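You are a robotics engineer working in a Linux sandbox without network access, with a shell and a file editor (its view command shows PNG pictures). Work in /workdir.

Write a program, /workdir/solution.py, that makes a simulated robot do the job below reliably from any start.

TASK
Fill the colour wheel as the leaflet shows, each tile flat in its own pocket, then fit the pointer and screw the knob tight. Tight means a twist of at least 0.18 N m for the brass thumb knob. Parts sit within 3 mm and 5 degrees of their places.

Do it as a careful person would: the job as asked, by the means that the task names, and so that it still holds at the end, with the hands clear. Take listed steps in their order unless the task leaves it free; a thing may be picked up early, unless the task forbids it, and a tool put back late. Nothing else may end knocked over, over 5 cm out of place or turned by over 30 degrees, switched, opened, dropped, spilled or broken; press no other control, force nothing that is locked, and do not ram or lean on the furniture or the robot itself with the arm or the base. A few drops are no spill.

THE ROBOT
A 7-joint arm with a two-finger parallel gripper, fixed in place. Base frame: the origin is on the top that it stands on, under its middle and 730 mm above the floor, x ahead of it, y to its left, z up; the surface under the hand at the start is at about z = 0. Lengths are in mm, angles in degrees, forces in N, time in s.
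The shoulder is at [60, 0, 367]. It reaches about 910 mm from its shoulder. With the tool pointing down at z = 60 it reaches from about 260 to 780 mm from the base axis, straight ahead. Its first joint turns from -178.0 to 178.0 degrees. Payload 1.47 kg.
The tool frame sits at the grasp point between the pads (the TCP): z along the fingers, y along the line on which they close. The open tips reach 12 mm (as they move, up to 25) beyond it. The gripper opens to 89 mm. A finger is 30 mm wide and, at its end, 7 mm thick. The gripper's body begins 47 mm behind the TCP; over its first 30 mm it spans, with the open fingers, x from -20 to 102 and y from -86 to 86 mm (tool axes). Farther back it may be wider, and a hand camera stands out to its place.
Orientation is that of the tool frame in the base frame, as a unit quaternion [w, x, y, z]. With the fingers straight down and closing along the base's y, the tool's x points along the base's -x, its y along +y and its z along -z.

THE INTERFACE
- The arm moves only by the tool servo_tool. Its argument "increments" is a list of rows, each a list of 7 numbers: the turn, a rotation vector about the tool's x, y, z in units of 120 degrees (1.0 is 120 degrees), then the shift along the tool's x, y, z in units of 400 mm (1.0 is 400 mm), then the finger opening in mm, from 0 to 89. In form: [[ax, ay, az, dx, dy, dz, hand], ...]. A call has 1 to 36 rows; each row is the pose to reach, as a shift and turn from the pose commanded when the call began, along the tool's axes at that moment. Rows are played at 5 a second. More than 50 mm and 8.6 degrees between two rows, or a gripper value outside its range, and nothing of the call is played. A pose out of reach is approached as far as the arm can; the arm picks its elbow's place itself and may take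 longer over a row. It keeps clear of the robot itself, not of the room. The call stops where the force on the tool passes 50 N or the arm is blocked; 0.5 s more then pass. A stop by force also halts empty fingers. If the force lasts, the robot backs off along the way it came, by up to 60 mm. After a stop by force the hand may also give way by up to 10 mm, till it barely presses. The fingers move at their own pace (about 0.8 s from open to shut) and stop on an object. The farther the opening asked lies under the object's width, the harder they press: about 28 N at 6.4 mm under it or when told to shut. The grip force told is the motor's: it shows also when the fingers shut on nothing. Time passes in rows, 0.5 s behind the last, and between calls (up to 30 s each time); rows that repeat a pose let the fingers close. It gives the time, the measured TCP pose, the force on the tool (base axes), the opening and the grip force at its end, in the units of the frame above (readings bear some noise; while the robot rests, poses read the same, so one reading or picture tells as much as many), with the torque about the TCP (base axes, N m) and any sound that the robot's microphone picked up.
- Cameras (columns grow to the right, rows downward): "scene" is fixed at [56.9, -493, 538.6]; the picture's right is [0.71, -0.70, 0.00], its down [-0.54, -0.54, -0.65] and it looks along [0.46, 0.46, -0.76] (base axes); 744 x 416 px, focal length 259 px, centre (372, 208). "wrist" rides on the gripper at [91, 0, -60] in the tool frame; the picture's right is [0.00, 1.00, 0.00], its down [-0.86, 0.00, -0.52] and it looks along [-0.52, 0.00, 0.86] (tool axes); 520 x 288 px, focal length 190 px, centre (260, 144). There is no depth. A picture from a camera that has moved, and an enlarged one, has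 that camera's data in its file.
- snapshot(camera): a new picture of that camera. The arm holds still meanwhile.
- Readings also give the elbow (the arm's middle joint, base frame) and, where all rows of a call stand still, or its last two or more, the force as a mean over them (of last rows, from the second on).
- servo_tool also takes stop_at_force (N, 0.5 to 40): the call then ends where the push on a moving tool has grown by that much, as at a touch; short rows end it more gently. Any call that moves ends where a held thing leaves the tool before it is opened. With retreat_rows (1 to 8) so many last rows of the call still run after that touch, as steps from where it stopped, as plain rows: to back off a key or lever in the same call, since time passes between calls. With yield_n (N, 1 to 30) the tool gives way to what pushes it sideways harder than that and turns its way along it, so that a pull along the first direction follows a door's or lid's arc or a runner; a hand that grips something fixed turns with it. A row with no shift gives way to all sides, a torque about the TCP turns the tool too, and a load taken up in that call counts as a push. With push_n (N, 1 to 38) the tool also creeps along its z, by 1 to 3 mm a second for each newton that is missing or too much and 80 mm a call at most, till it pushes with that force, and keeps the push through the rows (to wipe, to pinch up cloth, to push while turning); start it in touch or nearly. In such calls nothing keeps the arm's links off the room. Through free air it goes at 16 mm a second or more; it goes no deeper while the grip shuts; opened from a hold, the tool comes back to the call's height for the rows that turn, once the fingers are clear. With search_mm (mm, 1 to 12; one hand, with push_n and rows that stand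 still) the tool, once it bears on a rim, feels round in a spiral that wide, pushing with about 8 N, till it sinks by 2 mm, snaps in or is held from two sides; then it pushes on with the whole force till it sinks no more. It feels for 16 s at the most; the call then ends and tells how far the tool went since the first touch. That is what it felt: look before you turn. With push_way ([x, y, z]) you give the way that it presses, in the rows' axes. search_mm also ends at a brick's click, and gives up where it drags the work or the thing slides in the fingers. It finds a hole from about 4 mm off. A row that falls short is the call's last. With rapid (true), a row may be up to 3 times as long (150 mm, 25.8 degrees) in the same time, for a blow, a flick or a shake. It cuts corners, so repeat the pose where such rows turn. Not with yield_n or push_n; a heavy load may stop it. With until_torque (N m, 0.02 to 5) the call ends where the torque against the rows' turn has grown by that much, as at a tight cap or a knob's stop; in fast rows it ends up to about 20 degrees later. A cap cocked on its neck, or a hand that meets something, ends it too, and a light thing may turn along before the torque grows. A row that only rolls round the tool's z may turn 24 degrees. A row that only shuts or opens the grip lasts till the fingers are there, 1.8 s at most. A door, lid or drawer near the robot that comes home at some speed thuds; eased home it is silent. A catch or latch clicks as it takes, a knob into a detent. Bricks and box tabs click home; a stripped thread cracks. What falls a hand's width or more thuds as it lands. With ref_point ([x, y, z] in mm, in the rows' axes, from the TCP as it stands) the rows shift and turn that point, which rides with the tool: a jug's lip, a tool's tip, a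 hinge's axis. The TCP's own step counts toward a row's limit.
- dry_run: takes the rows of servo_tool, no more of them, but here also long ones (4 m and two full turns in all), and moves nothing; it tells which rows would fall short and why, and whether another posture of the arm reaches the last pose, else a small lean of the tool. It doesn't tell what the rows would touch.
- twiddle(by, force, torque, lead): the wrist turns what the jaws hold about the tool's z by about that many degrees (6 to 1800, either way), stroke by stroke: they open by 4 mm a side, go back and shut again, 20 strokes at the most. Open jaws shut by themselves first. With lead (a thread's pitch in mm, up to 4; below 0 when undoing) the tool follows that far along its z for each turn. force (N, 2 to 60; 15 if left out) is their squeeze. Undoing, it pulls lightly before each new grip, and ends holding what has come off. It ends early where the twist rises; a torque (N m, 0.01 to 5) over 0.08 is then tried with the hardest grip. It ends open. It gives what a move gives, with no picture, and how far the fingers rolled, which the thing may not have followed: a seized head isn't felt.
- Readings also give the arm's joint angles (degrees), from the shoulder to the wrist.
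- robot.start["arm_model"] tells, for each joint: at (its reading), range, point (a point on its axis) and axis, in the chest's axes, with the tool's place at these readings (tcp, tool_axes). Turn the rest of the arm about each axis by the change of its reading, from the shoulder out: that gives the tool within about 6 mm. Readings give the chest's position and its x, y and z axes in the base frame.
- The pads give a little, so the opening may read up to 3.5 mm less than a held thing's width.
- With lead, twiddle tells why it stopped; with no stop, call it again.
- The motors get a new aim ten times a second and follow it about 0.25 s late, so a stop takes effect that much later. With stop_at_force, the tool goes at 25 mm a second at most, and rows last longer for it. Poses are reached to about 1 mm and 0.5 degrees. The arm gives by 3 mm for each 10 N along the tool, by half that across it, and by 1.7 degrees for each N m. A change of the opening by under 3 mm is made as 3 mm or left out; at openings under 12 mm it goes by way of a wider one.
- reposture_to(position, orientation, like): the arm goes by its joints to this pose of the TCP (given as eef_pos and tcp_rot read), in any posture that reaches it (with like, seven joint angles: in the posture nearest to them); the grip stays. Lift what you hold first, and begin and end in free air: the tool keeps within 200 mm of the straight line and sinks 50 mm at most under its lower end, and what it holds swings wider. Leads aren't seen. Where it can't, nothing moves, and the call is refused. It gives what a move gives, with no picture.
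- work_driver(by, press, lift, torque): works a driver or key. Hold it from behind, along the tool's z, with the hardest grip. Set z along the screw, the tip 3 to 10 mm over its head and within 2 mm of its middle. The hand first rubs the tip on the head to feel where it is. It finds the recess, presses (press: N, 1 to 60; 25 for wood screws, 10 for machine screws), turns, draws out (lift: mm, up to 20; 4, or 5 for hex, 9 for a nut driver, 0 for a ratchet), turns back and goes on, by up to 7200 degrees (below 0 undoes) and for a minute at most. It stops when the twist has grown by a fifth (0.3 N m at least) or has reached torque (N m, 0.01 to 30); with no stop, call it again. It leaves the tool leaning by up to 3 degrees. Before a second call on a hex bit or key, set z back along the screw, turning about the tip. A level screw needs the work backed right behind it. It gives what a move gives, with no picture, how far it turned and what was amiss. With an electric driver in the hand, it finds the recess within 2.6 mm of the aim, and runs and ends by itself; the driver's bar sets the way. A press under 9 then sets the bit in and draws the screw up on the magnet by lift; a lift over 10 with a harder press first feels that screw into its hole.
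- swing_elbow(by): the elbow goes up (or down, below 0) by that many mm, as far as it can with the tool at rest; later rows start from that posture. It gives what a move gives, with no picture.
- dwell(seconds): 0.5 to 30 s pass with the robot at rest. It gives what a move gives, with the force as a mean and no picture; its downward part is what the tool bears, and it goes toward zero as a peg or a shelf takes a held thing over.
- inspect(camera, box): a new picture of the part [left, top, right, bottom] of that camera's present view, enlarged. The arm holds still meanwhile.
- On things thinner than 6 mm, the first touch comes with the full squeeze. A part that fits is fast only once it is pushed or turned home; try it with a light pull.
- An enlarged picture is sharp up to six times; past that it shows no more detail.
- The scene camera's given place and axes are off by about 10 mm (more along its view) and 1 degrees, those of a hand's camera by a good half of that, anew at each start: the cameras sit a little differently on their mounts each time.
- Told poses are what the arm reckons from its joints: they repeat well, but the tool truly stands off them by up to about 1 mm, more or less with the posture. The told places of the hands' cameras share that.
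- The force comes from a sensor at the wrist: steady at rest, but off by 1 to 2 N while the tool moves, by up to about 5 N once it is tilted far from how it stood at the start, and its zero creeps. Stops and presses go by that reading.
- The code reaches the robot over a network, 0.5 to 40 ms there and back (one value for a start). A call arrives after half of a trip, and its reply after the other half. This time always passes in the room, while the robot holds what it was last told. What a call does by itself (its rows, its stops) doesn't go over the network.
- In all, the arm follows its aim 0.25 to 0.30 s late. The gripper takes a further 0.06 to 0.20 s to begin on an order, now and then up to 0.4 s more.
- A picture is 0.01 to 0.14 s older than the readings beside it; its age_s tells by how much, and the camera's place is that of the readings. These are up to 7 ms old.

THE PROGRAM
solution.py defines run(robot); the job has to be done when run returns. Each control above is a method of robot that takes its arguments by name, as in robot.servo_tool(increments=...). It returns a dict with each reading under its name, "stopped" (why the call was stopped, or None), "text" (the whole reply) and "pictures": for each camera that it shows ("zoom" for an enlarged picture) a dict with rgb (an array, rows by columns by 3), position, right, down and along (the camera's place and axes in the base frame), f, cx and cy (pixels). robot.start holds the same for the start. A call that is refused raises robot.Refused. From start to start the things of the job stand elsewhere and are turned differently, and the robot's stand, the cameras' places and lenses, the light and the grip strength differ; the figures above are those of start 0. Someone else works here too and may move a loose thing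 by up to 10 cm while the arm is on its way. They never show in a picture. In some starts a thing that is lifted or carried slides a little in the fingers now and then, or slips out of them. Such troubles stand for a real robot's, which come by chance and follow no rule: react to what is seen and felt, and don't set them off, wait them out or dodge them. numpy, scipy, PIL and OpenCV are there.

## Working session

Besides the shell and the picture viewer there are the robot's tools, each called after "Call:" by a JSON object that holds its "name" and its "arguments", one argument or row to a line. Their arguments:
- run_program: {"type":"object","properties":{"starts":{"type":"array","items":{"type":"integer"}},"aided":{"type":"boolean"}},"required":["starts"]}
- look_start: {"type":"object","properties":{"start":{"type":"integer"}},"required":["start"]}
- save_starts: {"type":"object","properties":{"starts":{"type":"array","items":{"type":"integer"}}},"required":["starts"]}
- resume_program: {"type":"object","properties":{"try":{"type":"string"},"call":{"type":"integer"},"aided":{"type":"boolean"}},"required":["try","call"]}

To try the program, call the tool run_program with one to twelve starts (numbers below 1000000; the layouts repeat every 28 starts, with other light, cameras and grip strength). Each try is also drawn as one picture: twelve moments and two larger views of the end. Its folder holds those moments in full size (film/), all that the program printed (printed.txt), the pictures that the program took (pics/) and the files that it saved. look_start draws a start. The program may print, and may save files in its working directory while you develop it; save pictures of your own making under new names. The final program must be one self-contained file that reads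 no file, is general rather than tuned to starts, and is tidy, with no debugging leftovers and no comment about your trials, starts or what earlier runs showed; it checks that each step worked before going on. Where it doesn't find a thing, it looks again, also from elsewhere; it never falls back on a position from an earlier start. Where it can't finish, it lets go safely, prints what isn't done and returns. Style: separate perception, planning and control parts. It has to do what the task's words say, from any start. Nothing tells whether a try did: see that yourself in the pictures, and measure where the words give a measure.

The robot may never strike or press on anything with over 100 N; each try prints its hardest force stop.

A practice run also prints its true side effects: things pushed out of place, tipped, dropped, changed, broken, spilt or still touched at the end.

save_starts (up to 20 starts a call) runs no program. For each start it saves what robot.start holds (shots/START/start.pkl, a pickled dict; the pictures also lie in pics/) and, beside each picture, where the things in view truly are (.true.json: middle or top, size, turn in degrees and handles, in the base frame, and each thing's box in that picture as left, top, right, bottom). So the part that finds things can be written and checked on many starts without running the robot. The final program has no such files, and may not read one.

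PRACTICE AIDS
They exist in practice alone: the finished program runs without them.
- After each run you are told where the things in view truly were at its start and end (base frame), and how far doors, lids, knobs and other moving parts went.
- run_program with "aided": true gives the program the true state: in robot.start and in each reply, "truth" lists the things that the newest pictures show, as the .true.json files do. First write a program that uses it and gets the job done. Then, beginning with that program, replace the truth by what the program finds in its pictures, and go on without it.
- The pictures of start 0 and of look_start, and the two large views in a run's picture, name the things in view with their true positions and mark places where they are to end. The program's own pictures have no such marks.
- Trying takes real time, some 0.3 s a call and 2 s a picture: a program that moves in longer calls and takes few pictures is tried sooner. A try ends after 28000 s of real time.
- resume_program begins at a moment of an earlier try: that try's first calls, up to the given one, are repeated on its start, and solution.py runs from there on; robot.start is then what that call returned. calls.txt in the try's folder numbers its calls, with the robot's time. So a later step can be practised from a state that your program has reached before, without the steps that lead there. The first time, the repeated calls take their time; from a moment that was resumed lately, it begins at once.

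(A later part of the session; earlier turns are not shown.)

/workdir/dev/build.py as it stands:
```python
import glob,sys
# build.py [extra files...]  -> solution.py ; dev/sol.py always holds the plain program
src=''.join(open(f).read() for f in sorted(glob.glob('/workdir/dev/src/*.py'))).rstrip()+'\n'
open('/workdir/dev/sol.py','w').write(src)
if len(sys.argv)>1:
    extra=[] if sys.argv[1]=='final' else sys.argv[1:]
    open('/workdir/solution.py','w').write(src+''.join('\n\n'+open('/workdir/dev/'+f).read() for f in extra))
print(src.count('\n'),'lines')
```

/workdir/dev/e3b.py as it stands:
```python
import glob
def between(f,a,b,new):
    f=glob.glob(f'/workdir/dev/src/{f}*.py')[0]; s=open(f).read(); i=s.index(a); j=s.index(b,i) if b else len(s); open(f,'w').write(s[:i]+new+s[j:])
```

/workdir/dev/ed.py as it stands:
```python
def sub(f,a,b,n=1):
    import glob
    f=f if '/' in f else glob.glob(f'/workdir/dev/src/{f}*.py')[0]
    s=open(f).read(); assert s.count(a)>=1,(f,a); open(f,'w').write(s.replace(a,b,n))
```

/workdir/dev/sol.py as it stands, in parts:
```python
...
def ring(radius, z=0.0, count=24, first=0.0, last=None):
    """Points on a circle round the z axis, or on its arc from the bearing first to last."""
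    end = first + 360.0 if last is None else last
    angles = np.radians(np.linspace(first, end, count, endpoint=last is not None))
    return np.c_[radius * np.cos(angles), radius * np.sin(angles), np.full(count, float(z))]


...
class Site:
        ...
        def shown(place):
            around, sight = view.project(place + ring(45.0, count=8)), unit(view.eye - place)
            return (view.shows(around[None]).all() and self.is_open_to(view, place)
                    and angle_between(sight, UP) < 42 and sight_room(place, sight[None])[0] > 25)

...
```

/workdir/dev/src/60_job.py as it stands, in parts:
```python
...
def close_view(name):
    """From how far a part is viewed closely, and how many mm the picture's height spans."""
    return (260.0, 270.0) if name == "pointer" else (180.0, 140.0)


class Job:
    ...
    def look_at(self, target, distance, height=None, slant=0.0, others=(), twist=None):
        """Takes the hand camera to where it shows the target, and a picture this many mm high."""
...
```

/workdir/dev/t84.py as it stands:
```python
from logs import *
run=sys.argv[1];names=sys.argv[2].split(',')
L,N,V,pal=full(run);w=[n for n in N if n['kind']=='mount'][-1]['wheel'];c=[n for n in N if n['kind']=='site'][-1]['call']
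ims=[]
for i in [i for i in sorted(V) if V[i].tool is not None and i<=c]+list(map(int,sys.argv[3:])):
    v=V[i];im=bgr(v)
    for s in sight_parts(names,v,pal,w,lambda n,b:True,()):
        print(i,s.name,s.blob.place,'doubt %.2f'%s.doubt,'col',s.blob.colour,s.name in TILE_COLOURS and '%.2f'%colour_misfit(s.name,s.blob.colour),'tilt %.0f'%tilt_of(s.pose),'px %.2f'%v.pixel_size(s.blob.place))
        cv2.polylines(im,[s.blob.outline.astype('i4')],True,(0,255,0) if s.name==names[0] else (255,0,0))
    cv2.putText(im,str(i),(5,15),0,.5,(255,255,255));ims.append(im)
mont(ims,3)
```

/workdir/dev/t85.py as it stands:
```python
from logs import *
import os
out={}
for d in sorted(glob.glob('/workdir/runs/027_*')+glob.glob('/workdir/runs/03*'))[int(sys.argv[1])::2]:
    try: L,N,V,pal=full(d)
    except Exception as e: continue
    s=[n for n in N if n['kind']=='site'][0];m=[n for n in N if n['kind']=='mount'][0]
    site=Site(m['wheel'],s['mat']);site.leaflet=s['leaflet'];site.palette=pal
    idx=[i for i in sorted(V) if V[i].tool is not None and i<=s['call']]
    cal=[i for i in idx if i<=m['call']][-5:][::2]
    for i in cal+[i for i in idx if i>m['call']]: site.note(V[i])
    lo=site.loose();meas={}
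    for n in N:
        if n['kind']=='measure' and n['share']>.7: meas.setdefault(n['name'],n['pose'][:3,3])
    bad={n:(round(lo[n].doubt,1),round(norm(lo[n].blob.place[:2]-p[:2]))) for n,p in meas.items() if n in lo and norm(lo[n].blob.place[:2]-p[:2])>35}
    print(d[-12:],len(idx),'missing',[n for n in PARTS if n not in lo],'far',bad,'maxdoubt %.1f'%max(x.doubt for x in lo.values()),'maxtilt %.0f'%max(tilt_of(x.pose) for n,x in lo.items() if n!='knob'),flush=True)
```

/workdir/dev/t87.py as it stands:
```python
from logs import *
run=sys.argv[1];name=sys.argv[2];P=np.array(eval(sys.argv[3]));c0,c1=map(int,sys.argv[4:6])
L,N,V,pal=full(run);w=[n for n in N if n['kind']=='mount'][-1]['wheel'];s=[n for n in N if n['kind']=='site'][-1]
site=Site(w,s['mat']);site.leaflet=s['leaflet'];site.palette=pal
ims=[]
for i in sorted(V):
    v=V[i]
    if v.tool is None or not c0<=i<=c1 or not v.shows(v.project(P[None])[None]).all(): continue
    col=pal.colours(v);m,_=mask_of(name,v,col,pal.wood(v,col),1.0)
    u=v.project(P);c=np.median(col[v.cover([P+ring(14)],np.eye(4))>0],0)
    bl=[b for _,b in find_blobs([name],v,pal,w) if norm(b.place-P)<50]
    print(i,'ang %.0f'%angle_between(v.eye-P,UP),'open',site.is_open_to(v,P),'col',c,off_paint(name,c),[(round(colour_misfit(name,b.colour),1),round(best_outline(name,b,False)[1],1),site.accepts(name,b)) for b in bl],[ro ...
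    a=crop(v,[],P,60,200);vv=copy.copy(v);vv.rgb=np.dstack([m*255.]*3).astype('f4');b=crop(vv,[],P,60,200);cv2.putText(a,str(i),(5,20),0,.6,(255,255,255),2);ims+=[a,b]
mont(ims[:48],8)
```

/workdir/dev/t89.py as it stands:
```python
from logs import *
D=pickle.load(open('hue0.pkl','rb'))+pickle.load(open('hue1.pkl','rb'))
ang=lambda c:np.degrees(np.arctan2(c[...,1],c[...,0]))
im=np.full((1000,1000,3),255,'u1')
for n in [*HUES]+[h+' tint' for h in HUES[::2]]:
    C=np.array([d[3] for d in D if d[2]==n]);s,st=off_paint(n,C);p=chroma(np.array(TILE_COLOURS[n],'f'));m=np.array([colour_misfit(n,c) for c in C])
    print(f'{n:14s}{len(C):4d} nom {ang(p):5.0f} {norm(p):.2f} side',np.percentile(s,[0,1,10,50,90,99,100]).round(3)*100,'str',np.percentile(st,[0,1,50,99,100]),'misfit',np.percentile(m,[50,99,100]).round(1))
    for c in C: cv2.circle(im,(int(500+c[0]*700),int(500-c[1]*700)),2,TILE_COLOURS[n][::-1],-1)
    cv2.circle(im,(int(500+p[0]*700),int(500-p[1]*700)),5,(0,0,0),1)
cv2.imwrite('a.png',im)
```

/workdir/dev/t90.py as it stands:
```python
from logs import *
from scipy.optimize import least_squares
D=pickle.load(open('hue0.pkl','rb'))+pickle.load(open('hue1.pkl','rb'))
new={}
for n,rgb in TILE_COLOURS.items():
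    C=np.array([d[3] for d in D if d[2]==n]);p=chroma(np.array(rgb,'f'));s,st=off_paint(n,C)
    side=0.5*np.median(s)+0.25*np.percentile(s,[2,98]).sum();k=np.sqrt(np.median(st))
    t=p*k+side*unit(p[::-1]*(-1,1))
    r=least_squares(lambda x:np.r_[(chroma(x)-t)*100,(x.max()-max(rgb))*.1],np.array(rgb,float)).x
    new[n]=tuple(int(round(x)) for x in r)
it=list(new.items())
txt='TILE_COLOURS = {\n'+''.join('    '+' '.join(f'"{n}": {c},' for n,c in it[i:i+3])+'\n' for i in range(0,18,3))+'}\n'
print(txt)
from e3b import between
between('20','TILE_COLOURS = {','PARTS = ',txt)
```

View /workdir/dev/a.png

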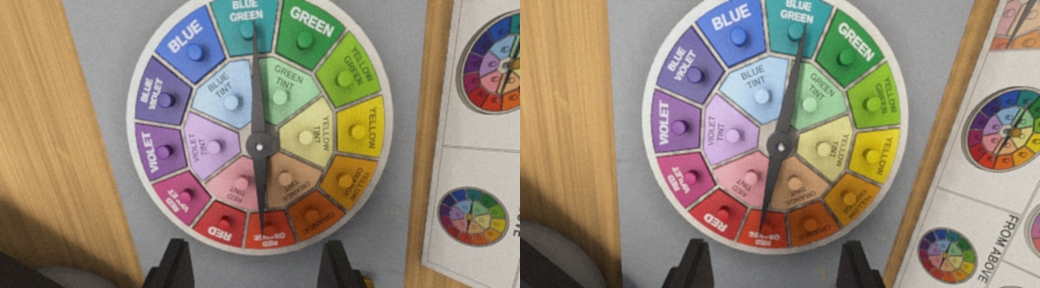

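```bash
cd /workdir/dev; sed -i 's/s,st=off_paint(n,C)$/s,st=C@unit(p[::-1]*(-1,1)),C@p\/(p@p)/' t90.py; python t90.py; python build.py; python t89.py | cut -c1-150; for f in ../runs/03*/trace.txt; do echo "$(echo $f | cut -d/ -f3) $(grep 'seated pointer' $f | sed 's/.*\[\(.*\)\]\(.*\)/\1 \2/' | awk '{printf "%s,%s a=%s s=%s | ",$1,$2,$6,$7}') $(grep 'seated knob' $f | tail -1| cut -d' ' -f6-)"; done
```

```text
TILE_COLOURS = {
    "blue": (59, 91, 165), "red": (161, 49, 51), "yellow": (214, 188, 38),
    "green": (42, 94, 55), "violet": (101, 52, 126), "orange": (210, 109, 47),
    "red violet": (138, 48, 90), "red orange": (182, 69, 47), "yellow orange": (172, 117, 34),
    "yellow green": (91, 127, 39), "blue green": (38, 100, 107), "blue violet": (66, 61, 110),
    "blue tint": (123, 149, 180), "red tint": (162, 107, 116), "yellow tint": (189, 179, 121),
    "green tint": (117, 158, 122), "violet tint": (157, 127, 172), "orange tint": (183, 141, 105),
}

2111 lines
yellow         134 nom    82 0.60 side [-1.8 -1.7 -1.1 -0.2  1.   3.4  6.1] str [0.82 0.85 1.01 1.11 1.12] misfit [0.4 1.8 3.1]
yellow orange  126 nom    67 0.55 side [-1.8 -1.7 -1.   0.   0.9  1.3  1.4] str [0.86 0.87 0.97 1.06 1.08] misfit [0.4 0.9 1. ]
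orange         141 nom    52 0.53 side [-2.8 -1.8 -1.4 -0.4  0.7  3.7  6.8] str [0.83 0.85 1.01 1.11 1.13] misfit [0.4 2.1 3.4]
red orange     183 nom    39 0.54 side [-1.6 -1.2 -0.7 -0.1  0.7  1.4  1.7] str [0.78 0.86 1.02 1.11 1.12] misfit [0.3 0.9 1.2]
red            164 nom    29 0.54 side [-1.7 -1.6 -0.9  0.1  0.6  0.9  1. ] str [0.84 0.86 1.   1.11 1.12] misfit [0.4 0.9 0.9]
red violet     128 nom     2 0.44 side [-3.9 -3.6 -2.8  0.8  1.7  2.4  2.5] str [0.79 0.81 0.96 1.14 1.16] misfit [0.7 1.9 2. ]
violet         136 nom   -49 0.40 side [-5.3 -4.2 -2.1  0.3  1.7  2.5  3. ] str [0.71 0.72 0.99 1.11 1.13] misfit [0.6 2.1 2.6]
blue violet    157 nom   -85 0.32 side [-1.7 -1.2 -0.6 -0.   0.6  1.5  1.9] str [0.77 0.78 1.09 1.27 1.28] misfit [0.5 1.3 1.4]
blue           160 nom  -107 0.44 side [-1.9 -1.2 -0.6  0.3  1.   1.4  1.5] str [0.9  0.91 1.06 1.18 1.19] misfit [0.4 0.8 1.1]
blue green     138 nom  -145 0.47 side [-2.1 -2.  -1.2 -0.1  0.9  1.8  3.5] str [0.69 0.72 0.95 1.25 1.27] misfit [0.7 1.5 1.9]
green          178 nom   164 0.38 side [-3.  -2.5 -1.9 -0.3  1.5  4.4  5.5] str [0.72 0.75 1.02 1.25 1.27] misfit [0.6 2.4 2.9]
yellow green   126 nom   114 0.46 side [-1.6 -1.4 -0.8 -0.   0.7  2.3  2.4] str [0.82 0.82 0.93 1.03 1.05] misfit [0.4 1.2 1.2]
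yellow tint    120 nom    82 0.26 side [-0.9 -0.8 -0.5  0.   0.5  1.8  2.6] str [0.82 0.89 1.   1.07 1.07] misfit [0.2 1.  1.5]
orange tint    147 nom    57 0.29 side [-1.  -0.8 -0.6 -0.   0.5  2.1  2.3] str [0.79 0.81 1.01 1.09 1.09] misfit [0.2 1.3 1.5]
red tint       213 nom    21 0.25 side [-2.9 -2.5 -1.   0.1  1.4  1.8  2.1] str [0.89 0.93 1.04 1.15 1.16] misfit [0.4 1.2 1.4]
violet tint    145 nom   -49 0.18 side [-3.3 -2.3 -0.9  0.3  1.6  2.9  3.1] str [0.59 0.81 0.98 1.12 1.13] misfit [0.4 1.7 2.4]
blue tint      141 nom  -117 0.21 side [-2.3 -1.9 -0.5 -0.1  0.2  1.1  1.2] str [0.68 0.69 1.03 1.23 1.25] misfit [0.3 1.8 1.9]
green tint     121 nom   156 0.19 side [-1.8 -1.6 -1.3 -0.4  0.9  2.4  2.6] str [0.86 0.86 0.98 1.06 1.06] misfit [0.4 1.2 1.3]
030_start70 -0.02,0.08 a=-0.8 s=0.77 | -0.11,0.08 a=-0.72 s=0.81 |  [ 0.37 -0.39 -0.25 -0.3   0.78  5.06] 0.83
030_start71 -0.13,-0.11 a=-0.58 s=0.76 | 0.12,-0.48 a=-0.46 s=0.75 |  [ 0.29  0.36 -0.25  0.61  0.18  7.46] 0.80
030_start72  
030_start73 -0.42,0.2 a=-3.47 s=0.72 | 0.03,0.45 a=-3.57 s=0.65 | 0.61,-0.4 a=2.34 s=0.59 | -0.37,-0.45 a=0.07 s=0.75 | 2.16,-0.38 a=-0.07 s=0.65 |  [ 0.98  0.43 -0.23 -0.18 -0.22 -4.79] 0.80
030_start74  
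030_start75 -0.49,-0.46 a=0.3 s=0.82 | -0.51,-0.86 a=0.08 s=0.68 |  [ 0.61  0.28 -0.21 -0.09  0.27  3.75] 0.90
030_start77 0.19,-0.39 a=0.24 s=0.78 | -1.05,-0.44 a=0.13 s=0.73 |  [ 0.45  0.26 -0.2  -0.13  0.12 -4.57] 0.86
030_start78 -0.08,0.27 a=-3.78 s=0.79 | 0.63,0.18 a=-3.88 s=0.74 | 1.05,0.02 a=2.11 s=0.70 | -0.1,0.28 a=-0.16 s=0.72 | -0.73,0.13 a=-0.22 s=0.69 |  [ 0.37  0.05 -0.26  0.36  0.5  -3.49] 0.93
030_start79 -0.95,0.07 a=0.15 s=0.72 | -1.61,0.05 a=-0.02 s=0.73 |  [ 0.14  0.04 -0.24 -0.27  0.18  6.53] 0.92
030_start81 0.33,-0.18 a=0.09 s=0.63 | -1.4,-0.62 a=-0. s=0.70 |  [ 0.61  0.34 -0.21  0.72  0.06 -6.58] 0.89
030_start83  
030_start93 -0.43,-0.39 a=0.09 s=0.73 | -2.18,-0.3 a=0.03 s=0.78 | -0.43,-0.65 a=-0.41 s=0.80 |  [-0.2   0.18 -0.37  0.56  0.57  3.9 ] 0.76
031_start100 -0.55,-0.15 a=-0.2 s=0.77 | -1.74,-0.05 a=-0.33 s=0.70 |  [ 0.11  0.08 -0.23 -0.66  0.2   4.36] 0.97
031_start101  
031_start102 0.74,-0.09 a=0.4 s=0.78 | -0.82,-0.45 a=0.73 s=0.77 |  [ 0.42 -0.29 -0.23 -0.51  0.77 -4.44] 0.83
031_start103 -0.02,-0.7 a=0.18 s=0.76 | -0.74,-0.92 a=0.31 s=0.77 |  [ 0.4   0.26 -0.22 -0.09  0.48  7.17] 0.82
031_start104 0.22,0.16 a=-0.67 s=0.76 | -0.27,0.48 a=-0.38 s=0.64 |  [ 0.12  0.39 -0.2   0.36  0.05 -5.97] 0.96
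031_start105 -0.85,-0.51 a=0.14 s=0.81 | -1.34,-0.52 a=-0. s=0.83 |  [ 0.36  0.02 -0.24  0.15  0.27  6.02] 0.86
031_start106 0.37,0.23 a=-2.74 s=0.75 | -1.6,0.08 a=-2.53 s=0.65 |  [ 0.23  0.46 -0.23  0.57  0.48 -7.18] 0.93
031_start107 -0.66,-0.14 a=-0.44 s=0.81 | -1.39,-0.06 a=-0.74 s=0.77 |  [ 0.42 -0.07 -0.21 -0.05 -0.06  2.62] 0.92
031_start108 -0.7,-0.55 a=0.43 s=0.80 | -1.36,-0.42 a=0.11 s=0.69 |  [-0.1   0.26 -0.34  0.62  0.3   3.18] 0.89
031_start111  
031_start82 -0.5,-0.19 a=-0.2 s=0.82 | 1.56,-0.46 a=-0.29 s=0.81 |  [ 0.4   0.05 -0.23  0.39  0.51 -4.65] 0.99
031_start99 1.04,0. a=-2.22 s=0.73 | 0.36,-0.02 a=-2.44 s=0.68 |  [ 0.5   0.45 -0.24  0.81 -0.08 -5.34] 0.96
032_start101 -0.02,0.07 a=-0.72 s=0.86 | -0.01,0.04 a=-0.41 s=0.70 |  [ 0.65  0.16 -0.17 -0.16  0.1  -2.54] 0.93
032_start109 -0.95,-0.21 a=-0.03 s=0.82 | -0.42,-0.2 a=-0.28 s=0.71 |  [ 0.14 -0.03 -0.25  0.13  0.16  3.84] 0.94
032_start110 0.18,-0.13 a=-0.56 s=0.77 | -0.4,-0.19 a=-0.61 s=0.81 |  [ 0.39 -0.26 -0.15  0.5   1.11  3.2 ] 0.94
032_start111 -0.42,0.01 a=-1.5 s=0.74 | -0.38,-0.37 a=-1.07 s=0.81 |  [ 0.19 -0.16 -0.29 -0.05  0.76 -3.49] 0.91
032_start112 -0.75,0.2 a=-0.26 s=0.68 | -0.76,-0.21 a=0.07 s=0.78 |  [-0.08  0.43 -0.2  -0.25  0.19 -5.89] 0.79
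032_start113 -0.26,0.01 a=0.24 s=0.81 | -0.63,0. a=0.43 s=0.79 |  [ 0.55 -0.22 -0.34  1.13  0.44 -2.61] 0.95
032_start114 0.38,0.35 a=-4.44 s=0.79 | 0.21,0.5 a=-4.17 s=0.70 | 0.75,-0.88 a=-1.26 s=0.14 | 0.65,-0.22 a=1.25 s=0.68 | -0.54,-0.19 a=-0.25 s=0.77 | -0.74,-0.2 a=-0.17 s=0.79 |  [ 0.71 -0.46 -0.08  0.64  1.17  2.84] 0.90
032_start115 0.01,0.02 a=-1.76 s=0.76 | 0.19,-0.36 a=-1.76 s=0.74 |  [ 0.27 -0.31 -0.19 -0.65  0.31  4.39] 0.99
032_start116 0.36,-0.54 a=-0.19 s=0.75 | 1.35,-0.48 a=-0.09 s=0.70 |  [ 0.43 -0.09 -0.16 -0.02 -1.17  6.16] 0.76
032_start117 0.19,-0.24 a=-0.31 s=0.74 | -1.45,-0.37 a=-0.27 s=0.75 |  [ 0.06  0.29 -0.27 -0.26  0.19  6.67] 0.97
032_start118 -0.68,0.09 a=0.26 s=0.78 | -0.12,0.03 a=-0.16 s=0.73 |  [ 0.37  0.49 -0.22  0.74  0.1  -4.89] 0.96
032_start119 -0.85,-0.4 a=-0.33 s=0.78 | -0.79,-0.37 a=-0.41 s=0.79 |  [ 0.34  0.01 -0.25 -0.06  0.27 -4.26] 0.77
```

```bash
cd /workdir/dev; grep -n "def viewpoint" -A42 src/40_planning.py; cat t74.py t75.py; (python t85.py 0 > o0.txt &  python t85.py 1 > o1.txt; wait); cat o0.txt o1.txt | awk '{print}' | cut -c1-120 | grep -v "missing \[\] far {} maxdoubt [01]"
```

```text
248:    def viewpoint(self, mount, target, distance, slant, others, twist, spheres, solids):
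249-        """A tool pose that shows the target above the fingers.
250-
251-        The line of sight is about slant off the vertical and keeps away from the other directions.
252-        """
253-        sight = (mount @ turn(x=12))[:3, 2]
254-        leans = [(0, 0)] + [point[:2] for lean in (12, 24, 36, 48) for point in ring(lean, count=8)]
255-        offset = np.asarray(target[:2]) - self.arm.shoulder[:2]
256-        polar = np.array([(bearing(offset), 1, 0, spin, *lean)
257-                          for spin in np.arange(-120, 121, 15) for lean in leans])
258-        costs, poses = [], []
259-        for scale in (1.0, 1.3, 1.7):
260-            tools = self.arm.from_polar(polar)
261-            backwards = -tools[:, :3, :3] @ sight
262-            tools[:, :3, 3] = target + backwards * distance * scale - tools[:, :3, :3] @ mount[:3, 3]
263-            crowding = sum(np.maximum(slant + 5 - angle_between(backwards, other), 0) for other in others)
264-            poses.append(tools)
265-            costs.append(np.abs(angle_between(backwards, UP) - slant) + 2 * crowding
266-                         + 2 * np.maximum(35 - sight_room(target, backwards), 0)
267-                         + 0.5 * norm(polar[:, 4:], axis=1) + 40 * (scale - 1)
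268-                         + 0.15 * np.abs(self.arm.to_polar(tools)[:, 3] - twist))
269-        poses, costs = np.concatenate(poses), np.concatenate(costs)
270-        best, best_cost = None, np.inf
271-        for batch in np.array_split(np.argsort(costs), 20):
272-            if costs[batch[0]] >= best_cost:
273-                break
274-            rooms, strain = self.assess(poses[batch], spheres, solids)
275-            totals = np.where(rooms.min(axis=1) > 15, costs[batch] + strain, np.inf)
276-            if totals.min() < best_cost:
277-                best, best_cost = poses[batch[totals.argmin()]], totals.min()
278-        if best is None:
279-            raise Setback(f"no pose to look at {np.round(target)} from")
280-        return best
281-
282-    def work_cost(self, tools, opening, solids, rise=5):
283-        """What it costs to work at each of these poses, drawn back from it, and raised above it."""
284-        stations = np.concatenate([tools, tools @ shift(z=-BACK_OFF), shift(z=rise) @ tools])
285-        rooms, strain = self.assess(stations, hand_spheres(opening), solids)
286-        costs = np.where(rooms.min(axis=1) > 1, strain + np.maximum(10 - rooms, 0).sum(axis=1), np.inf)
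287-        return costs.reshape(3, -1).max(axis=0)
288-
289-    def choose_grip(self, name, part, seats, solids, tried, gap=FINGER_GAP):
290-        """The best grip on a part, and the seat it serves: None if it needs a second grip.
import sol
from logs import *
out={}
for run in sys.argv[2:]:
    L,N,V,pal=full(run)
    for n in N:
        if n.get('name') not in TILE_COLOURS: continue
        c=n['call'];name=n['name']
        try:
            if n['kind']=='measure': r=refine_lying(name,[V[i] for i in [i for i in V if i<=c][-2:]],pal,n['pose'])
            elif n['kind']=='pre': r=refine_lying(name,[V[c]],pal,n['guess'],(3,3,.2,.3,.3,4))
            elif n['kind']=='held': r=refine_held(name,V[c],pal,n['held'])
            elif n['kind']=='seated': r=refine_seated(name,V[c],pal,n['guess'])
        except Setback: continue
        out[run,c,n['kind'],name]=r
pickle.dump(out,open(sys.argv[1],'wb'))
from logs import *
O,Nw=({**pickle.load(open(f'{a}1.pkl','rb')),**pickle.load(open(f'{a}2.pkl','rb'))} for a in 'on')
for kind in ('measure','pre','held','seated'):
    K=[k for k in O if k[2]==kind and k in Nw];A=np.array([(O[k][1],Nw[k][1],apart(O[k][0],Nw[k][0])[0]) for k in K]);print(kind,len(K),np.percentile(A,(0,3,10,50,97),axis=0).T)
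    for k,a in zip(K,A):
        if a[1]<a[0]-.06 or a[1]<.6: print('  ',k,a)
/027_start65 9 missing [] far {} maxdoubt 2.0 maxtilt 46
/030_start70 9 missing [] far {} maxdoubt 2.3 maxtilt 47
/030_start72 11 missing [] far {} maxdoubt 2.3 maxtilt 49
/030_start74 9 missing [] far {} maxdoubt 2.2 maxtilt 52
/030_start77 9 missing [] far {} maxdoubt 2.3 maxtilt 44
/030_start79 9 missing [] far {} maxdoubt 3.1 maxtilt 48
/030_start83 9 missing [] far {} maxdoubt 2.5 maxtilt 46
031_start100 13 missing [] far {} maxdoubt 2.2 maxtilt 46
031_start104 9 missing [] far {} maxdoubt 2.1 maxtilt 56
031_start108 9 missing [] far {} maxdoubt 2.4 maxtilt 49
032_start112 16 missing ['violet'] far {'yellow orange': (np.float64(1.3), 82)} maxdoubt 1.5 maxtilt 34
032_start114 16 missing ['pointer'] far {} maxdoubt 1.8 maxtilt 38
/027_start60 9 missing [] far {'blue': (np.float64(0.8), 97)} maxdoubt 2.4 maxtilt 52
/027_start63 9 missing [] far {'orange tint': (np.float64(0.6), 38)} maxdoubt 2.0 maxtilt 52
/027_start66 11 missing [] far {} maxdoubt 2.3 maxtilt 55
/030_start75 9 missing [] far {} maxdoubt 2.1 maxtilt 51
/030_start78 9 missing [] far {} maxdoubt 2.5 maxtilt 48
/030_start81 11 missing [] far {} maxdoubt 3.0 maxtilt 54
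031_start103 9 missing [] far {} maxdoubt 2.1 maxtilt 56
031_start105 9 missing [] far {} maxdoubt 2.8 maxtilt 48
031_start107 9 missing [] far {} maxdoubt 2.0 maxtilt 53
031_start111 9 missing ['orange'] far {} maxdoubt 1.6 maxtilt 45
032_start117 16 missing [] far {} maxdoubt 2.4 maxtilt 20
032_start119 16 missing [] far {} maxdoubt 2.0 maxtilt 29
```

```bash
cd /workdir/dev; python build.py; grep -h "survey" ../runs/032_start112/trace.txt ../runs/032_start114/trace.txt | cut -c1-420; python t84.py 032_start114 pointer; cp a.png b.png; python t87.py 032_start112 violet "(270,128,13)" 0 45
```

```text
2111 lines
38 t76 survey {'blue': 0.4, 'red': 0.5, 'yellow': 1.4, 'green': 1.1, 'orange': 1.6, 'red violet': 0.6, 'red orange': 1.0, 'yellow orange': 1.5, 'yellow green': 1.5, 'blue green': 1.5, 'blue violet': 1.6, 'blue tint': 0.7, 'red tint': 0.7, 'yellow tint': 0.6, 'green tint': 1.2, 'violet tint': 1.3, 'orange tint': 0.9, 'pointer': 0.4, 'knob': 1.4}
38 t78 survey {'blue': 0.7, 'red': 0.7, 'yellow': 1.6, 'green': 3.5, 'violet': 1.1, 'orange': 0.8, 'red violet': 0.7, 'red orange': 0.9, 'yellow orange': 0.7, 'yellow green': 0.8, 'blue green': 0.7, 'blue violet': 0.6, 'blue tint': 0.7, 'red tint': 0.6, 'yellow tint': 0.8, 'green tint': 1.2, 'violet tint': 1.0, 'orange tint': 0.9, 'knob': 1.1}
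14 pointer [694.42  76.88  18.  ] doubt 0.43 col [0.01 0.  ] False tilt 3 px 1.96
18 pointer [693.26  76.35  18.  ] doubt 0.35 col [0.01 0.  ] False tilt 5 px 1.90
20 pointer [-154.91  308.28   18.  ] doubt 1.96 col [-0.02 -0.06] False tilt 13 px 2.65
23 pointer [ 456.02 -338.67   18.  ] doubt 2.01 col [0.01 0.03] False tilt 14 px 2.48
25 pointer [ 513.19 -245.51   18.  ] doubt 1.44 col [-0.04 -0.01] False tilt 19 px 2.08
7 ang 50 open True col [ 0.26 -0.28] (np.float64(0.007962243212121441), np.float32(0.9646587)) [(0.6, 1.5, True), (0.8, 1.1, True)] [np.float64(1.8), np.float64(1.6)]
12 ang 47 open True col [ 0.25 -0.28] (np.float64(0.009820858695387015), np.float32(0.9479408)) [(0.5, 0.8, True), (0.6, 0.7, True)] [np.float64(1.2), np.float64(1.2)]
16 ang 50 open True col [ 0.26 -0.28] (np.float64(0.015023943350838967), np.float32(0.95823103)) [(0.7, 1.6, True), (0.9, 1.3, True)] [np.float64(2.0), np.float64(1.7)]
18 ang 30 open True col [ 0.21 -0.23] (np.float64(0.011240294493156812), np.float32(0.78748554)) [(1.1, 2.2, True), (1.2, 1.8, True)] [np.float64(2.8), np.float64(2.4)]
32 ang 6 open True col [ 0.17 -0.18] (np.float64(0.011549265946013125), np.float32(0.6222243)) [(1.9, 2.7, True), (1.9, 2.6, True)] []
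36 ang 59 open False col [ 0.27 -0.29] (np.float64(0.017113580707764073), np.float32(0.9894025)) [] []
```

View /workdir/dev/a.png

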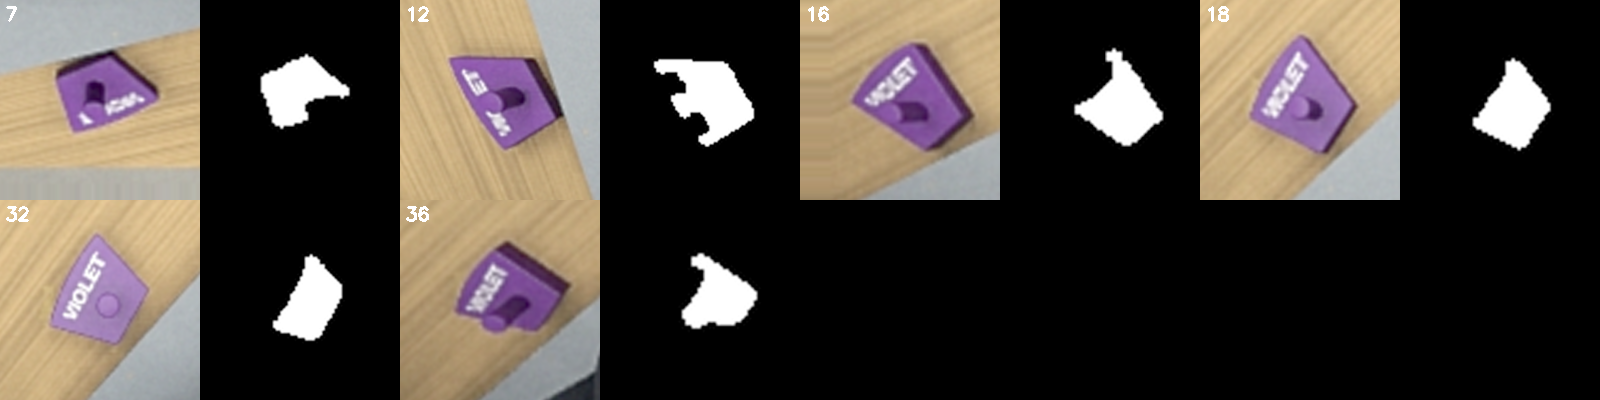

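```bash
cd /workdir/dev; cat > e97.py <<'E'
from ed import sub
sub('34','''COMPASS = ring(1.0, count=32)[:, :2]
''','''COMPASS = ring(1.0, count=32)[:, :2]
UNSEEN = 5.0               # the doubt at which a sighting no longer counts
''')
sub('34','''    unseen = 5.0
''','')
sub('34','default=unseen)','default=UNSEEN)')
sub('34','len(things))), unseen)','len(things))), UNSEEN)')
sub('34','doubts[row, column] < unseen}','doubts[row, column] < UNSEEN}')
sub('45','''"""Replaces what was known of the patch of table that a view shows well by what it shows now."""''',
'''"""Adds what a view shows, and trusts older sightings less where it shows the table well."""''')
sub('45','''        self.sightings = [sighting for sighting in self.sightings if not shown(sighting.blob.place)]
''','''        aged = [replace(sighting, doubt=sighting.doubt + 1.2 * shown(sighting.blob.place))
                for sighting in self.sightings]
        self.sightings = [sighting for sighting in aged if sighting.doubt < UNSEEN]
''')
sub('60','''        places = [self.left_at] + ([known.blob.place] if known else [])
''','''        places, in_vain = [self.left_at] + ([known.blob.place] if known else []), []
''')
sub('60','''                view = self.look_at(known.blob.place, *close_view(name))
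''','''                view = self.look_at(known.blob.place, *close_view(name), 20 * (len(in_vain) > 1), in_vain[1:][-2:])
''')
sub('60','''                    return seen
''','''                    return seen
                in_vain.append(view.eye - known.blob.place)
''')
E
python e97.py; python build.py; grep -n "def find(self" -A22 src/60_job.py; (python t85.py 0 > o0.txt &  python t85.py 1 > o1.txt; wait); cat o0.txt o1.txt | cut -c1-120 | grep -v "missing \[\] far {} maxdoubt [012]"; cat o0.txt o1.txt | wc -l
```

```text
2114 lines
159:    def find(self, name):
160-        """A close sighting of a loose part: where it was last seen or let go, near there, or anywhere."""
161-        site, known = self.site, self.site.loose().get(name)
162-        places, in_vain = [self.left_at] + ([known.blob.place] if known else []), []
163-        for place in places + [self.on_mat(x, y) for x, y, _ in SURVEY]:
164-            if place is not None:
165-                self.glance(place)
166-            known = site.loose().get(name)
167-            if known is not None:
168-                view = self.look_at(known.blob.place, *close_view(name), 20 * (len(in_vain) > 1), in_vain[1:][-2:])
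169-                site.forget(known.blob.place)
170-                site.note(view)
171-                seen = site.loose().get(name)
172-                if seen is not None and seen.blob.view is view:
173-                    self.left_at = None
174-                    return seen
175-                in_vain.append(view.eye - known.blob.place)
176-        raise Setback(f"the {name} is not in sight")
177-
178-    def pointer_on_stud(self):
179-        """The pose of the pointer if it was let go on the stud and is there, however turned; else None."""
180-        if self.left_at is None or norm(self.left_at[:2] - self.site.wheel[:2, 3]) > 30:
181-            return None
032_start112 16 missing [] far {'yellow orange': (np.float64(1.3), 82)} maxdoubt 3.6 maxtilt 40
/027_start60 9 missing [] far {'blue': (np.float64(0.8), 97)} maxdoubt 2.4 maxtilt 52
/027_start63 9 missing [] far {'orange tint': (np.float64(0.6), 38)} maxdoubt 2.0 maxtilt 52
/030_start81 11 missing [] far {} maxdoubt 3.0 maxtilt 54
031_start111 9 missing ['orange'] far {} maxdoubt 1.6 maxtilt 45
43
```

```bash
cd /workdir/dev; cp -r src src_bak32; python build.py trace.py logshim.py
```

```text
2114 lines
```

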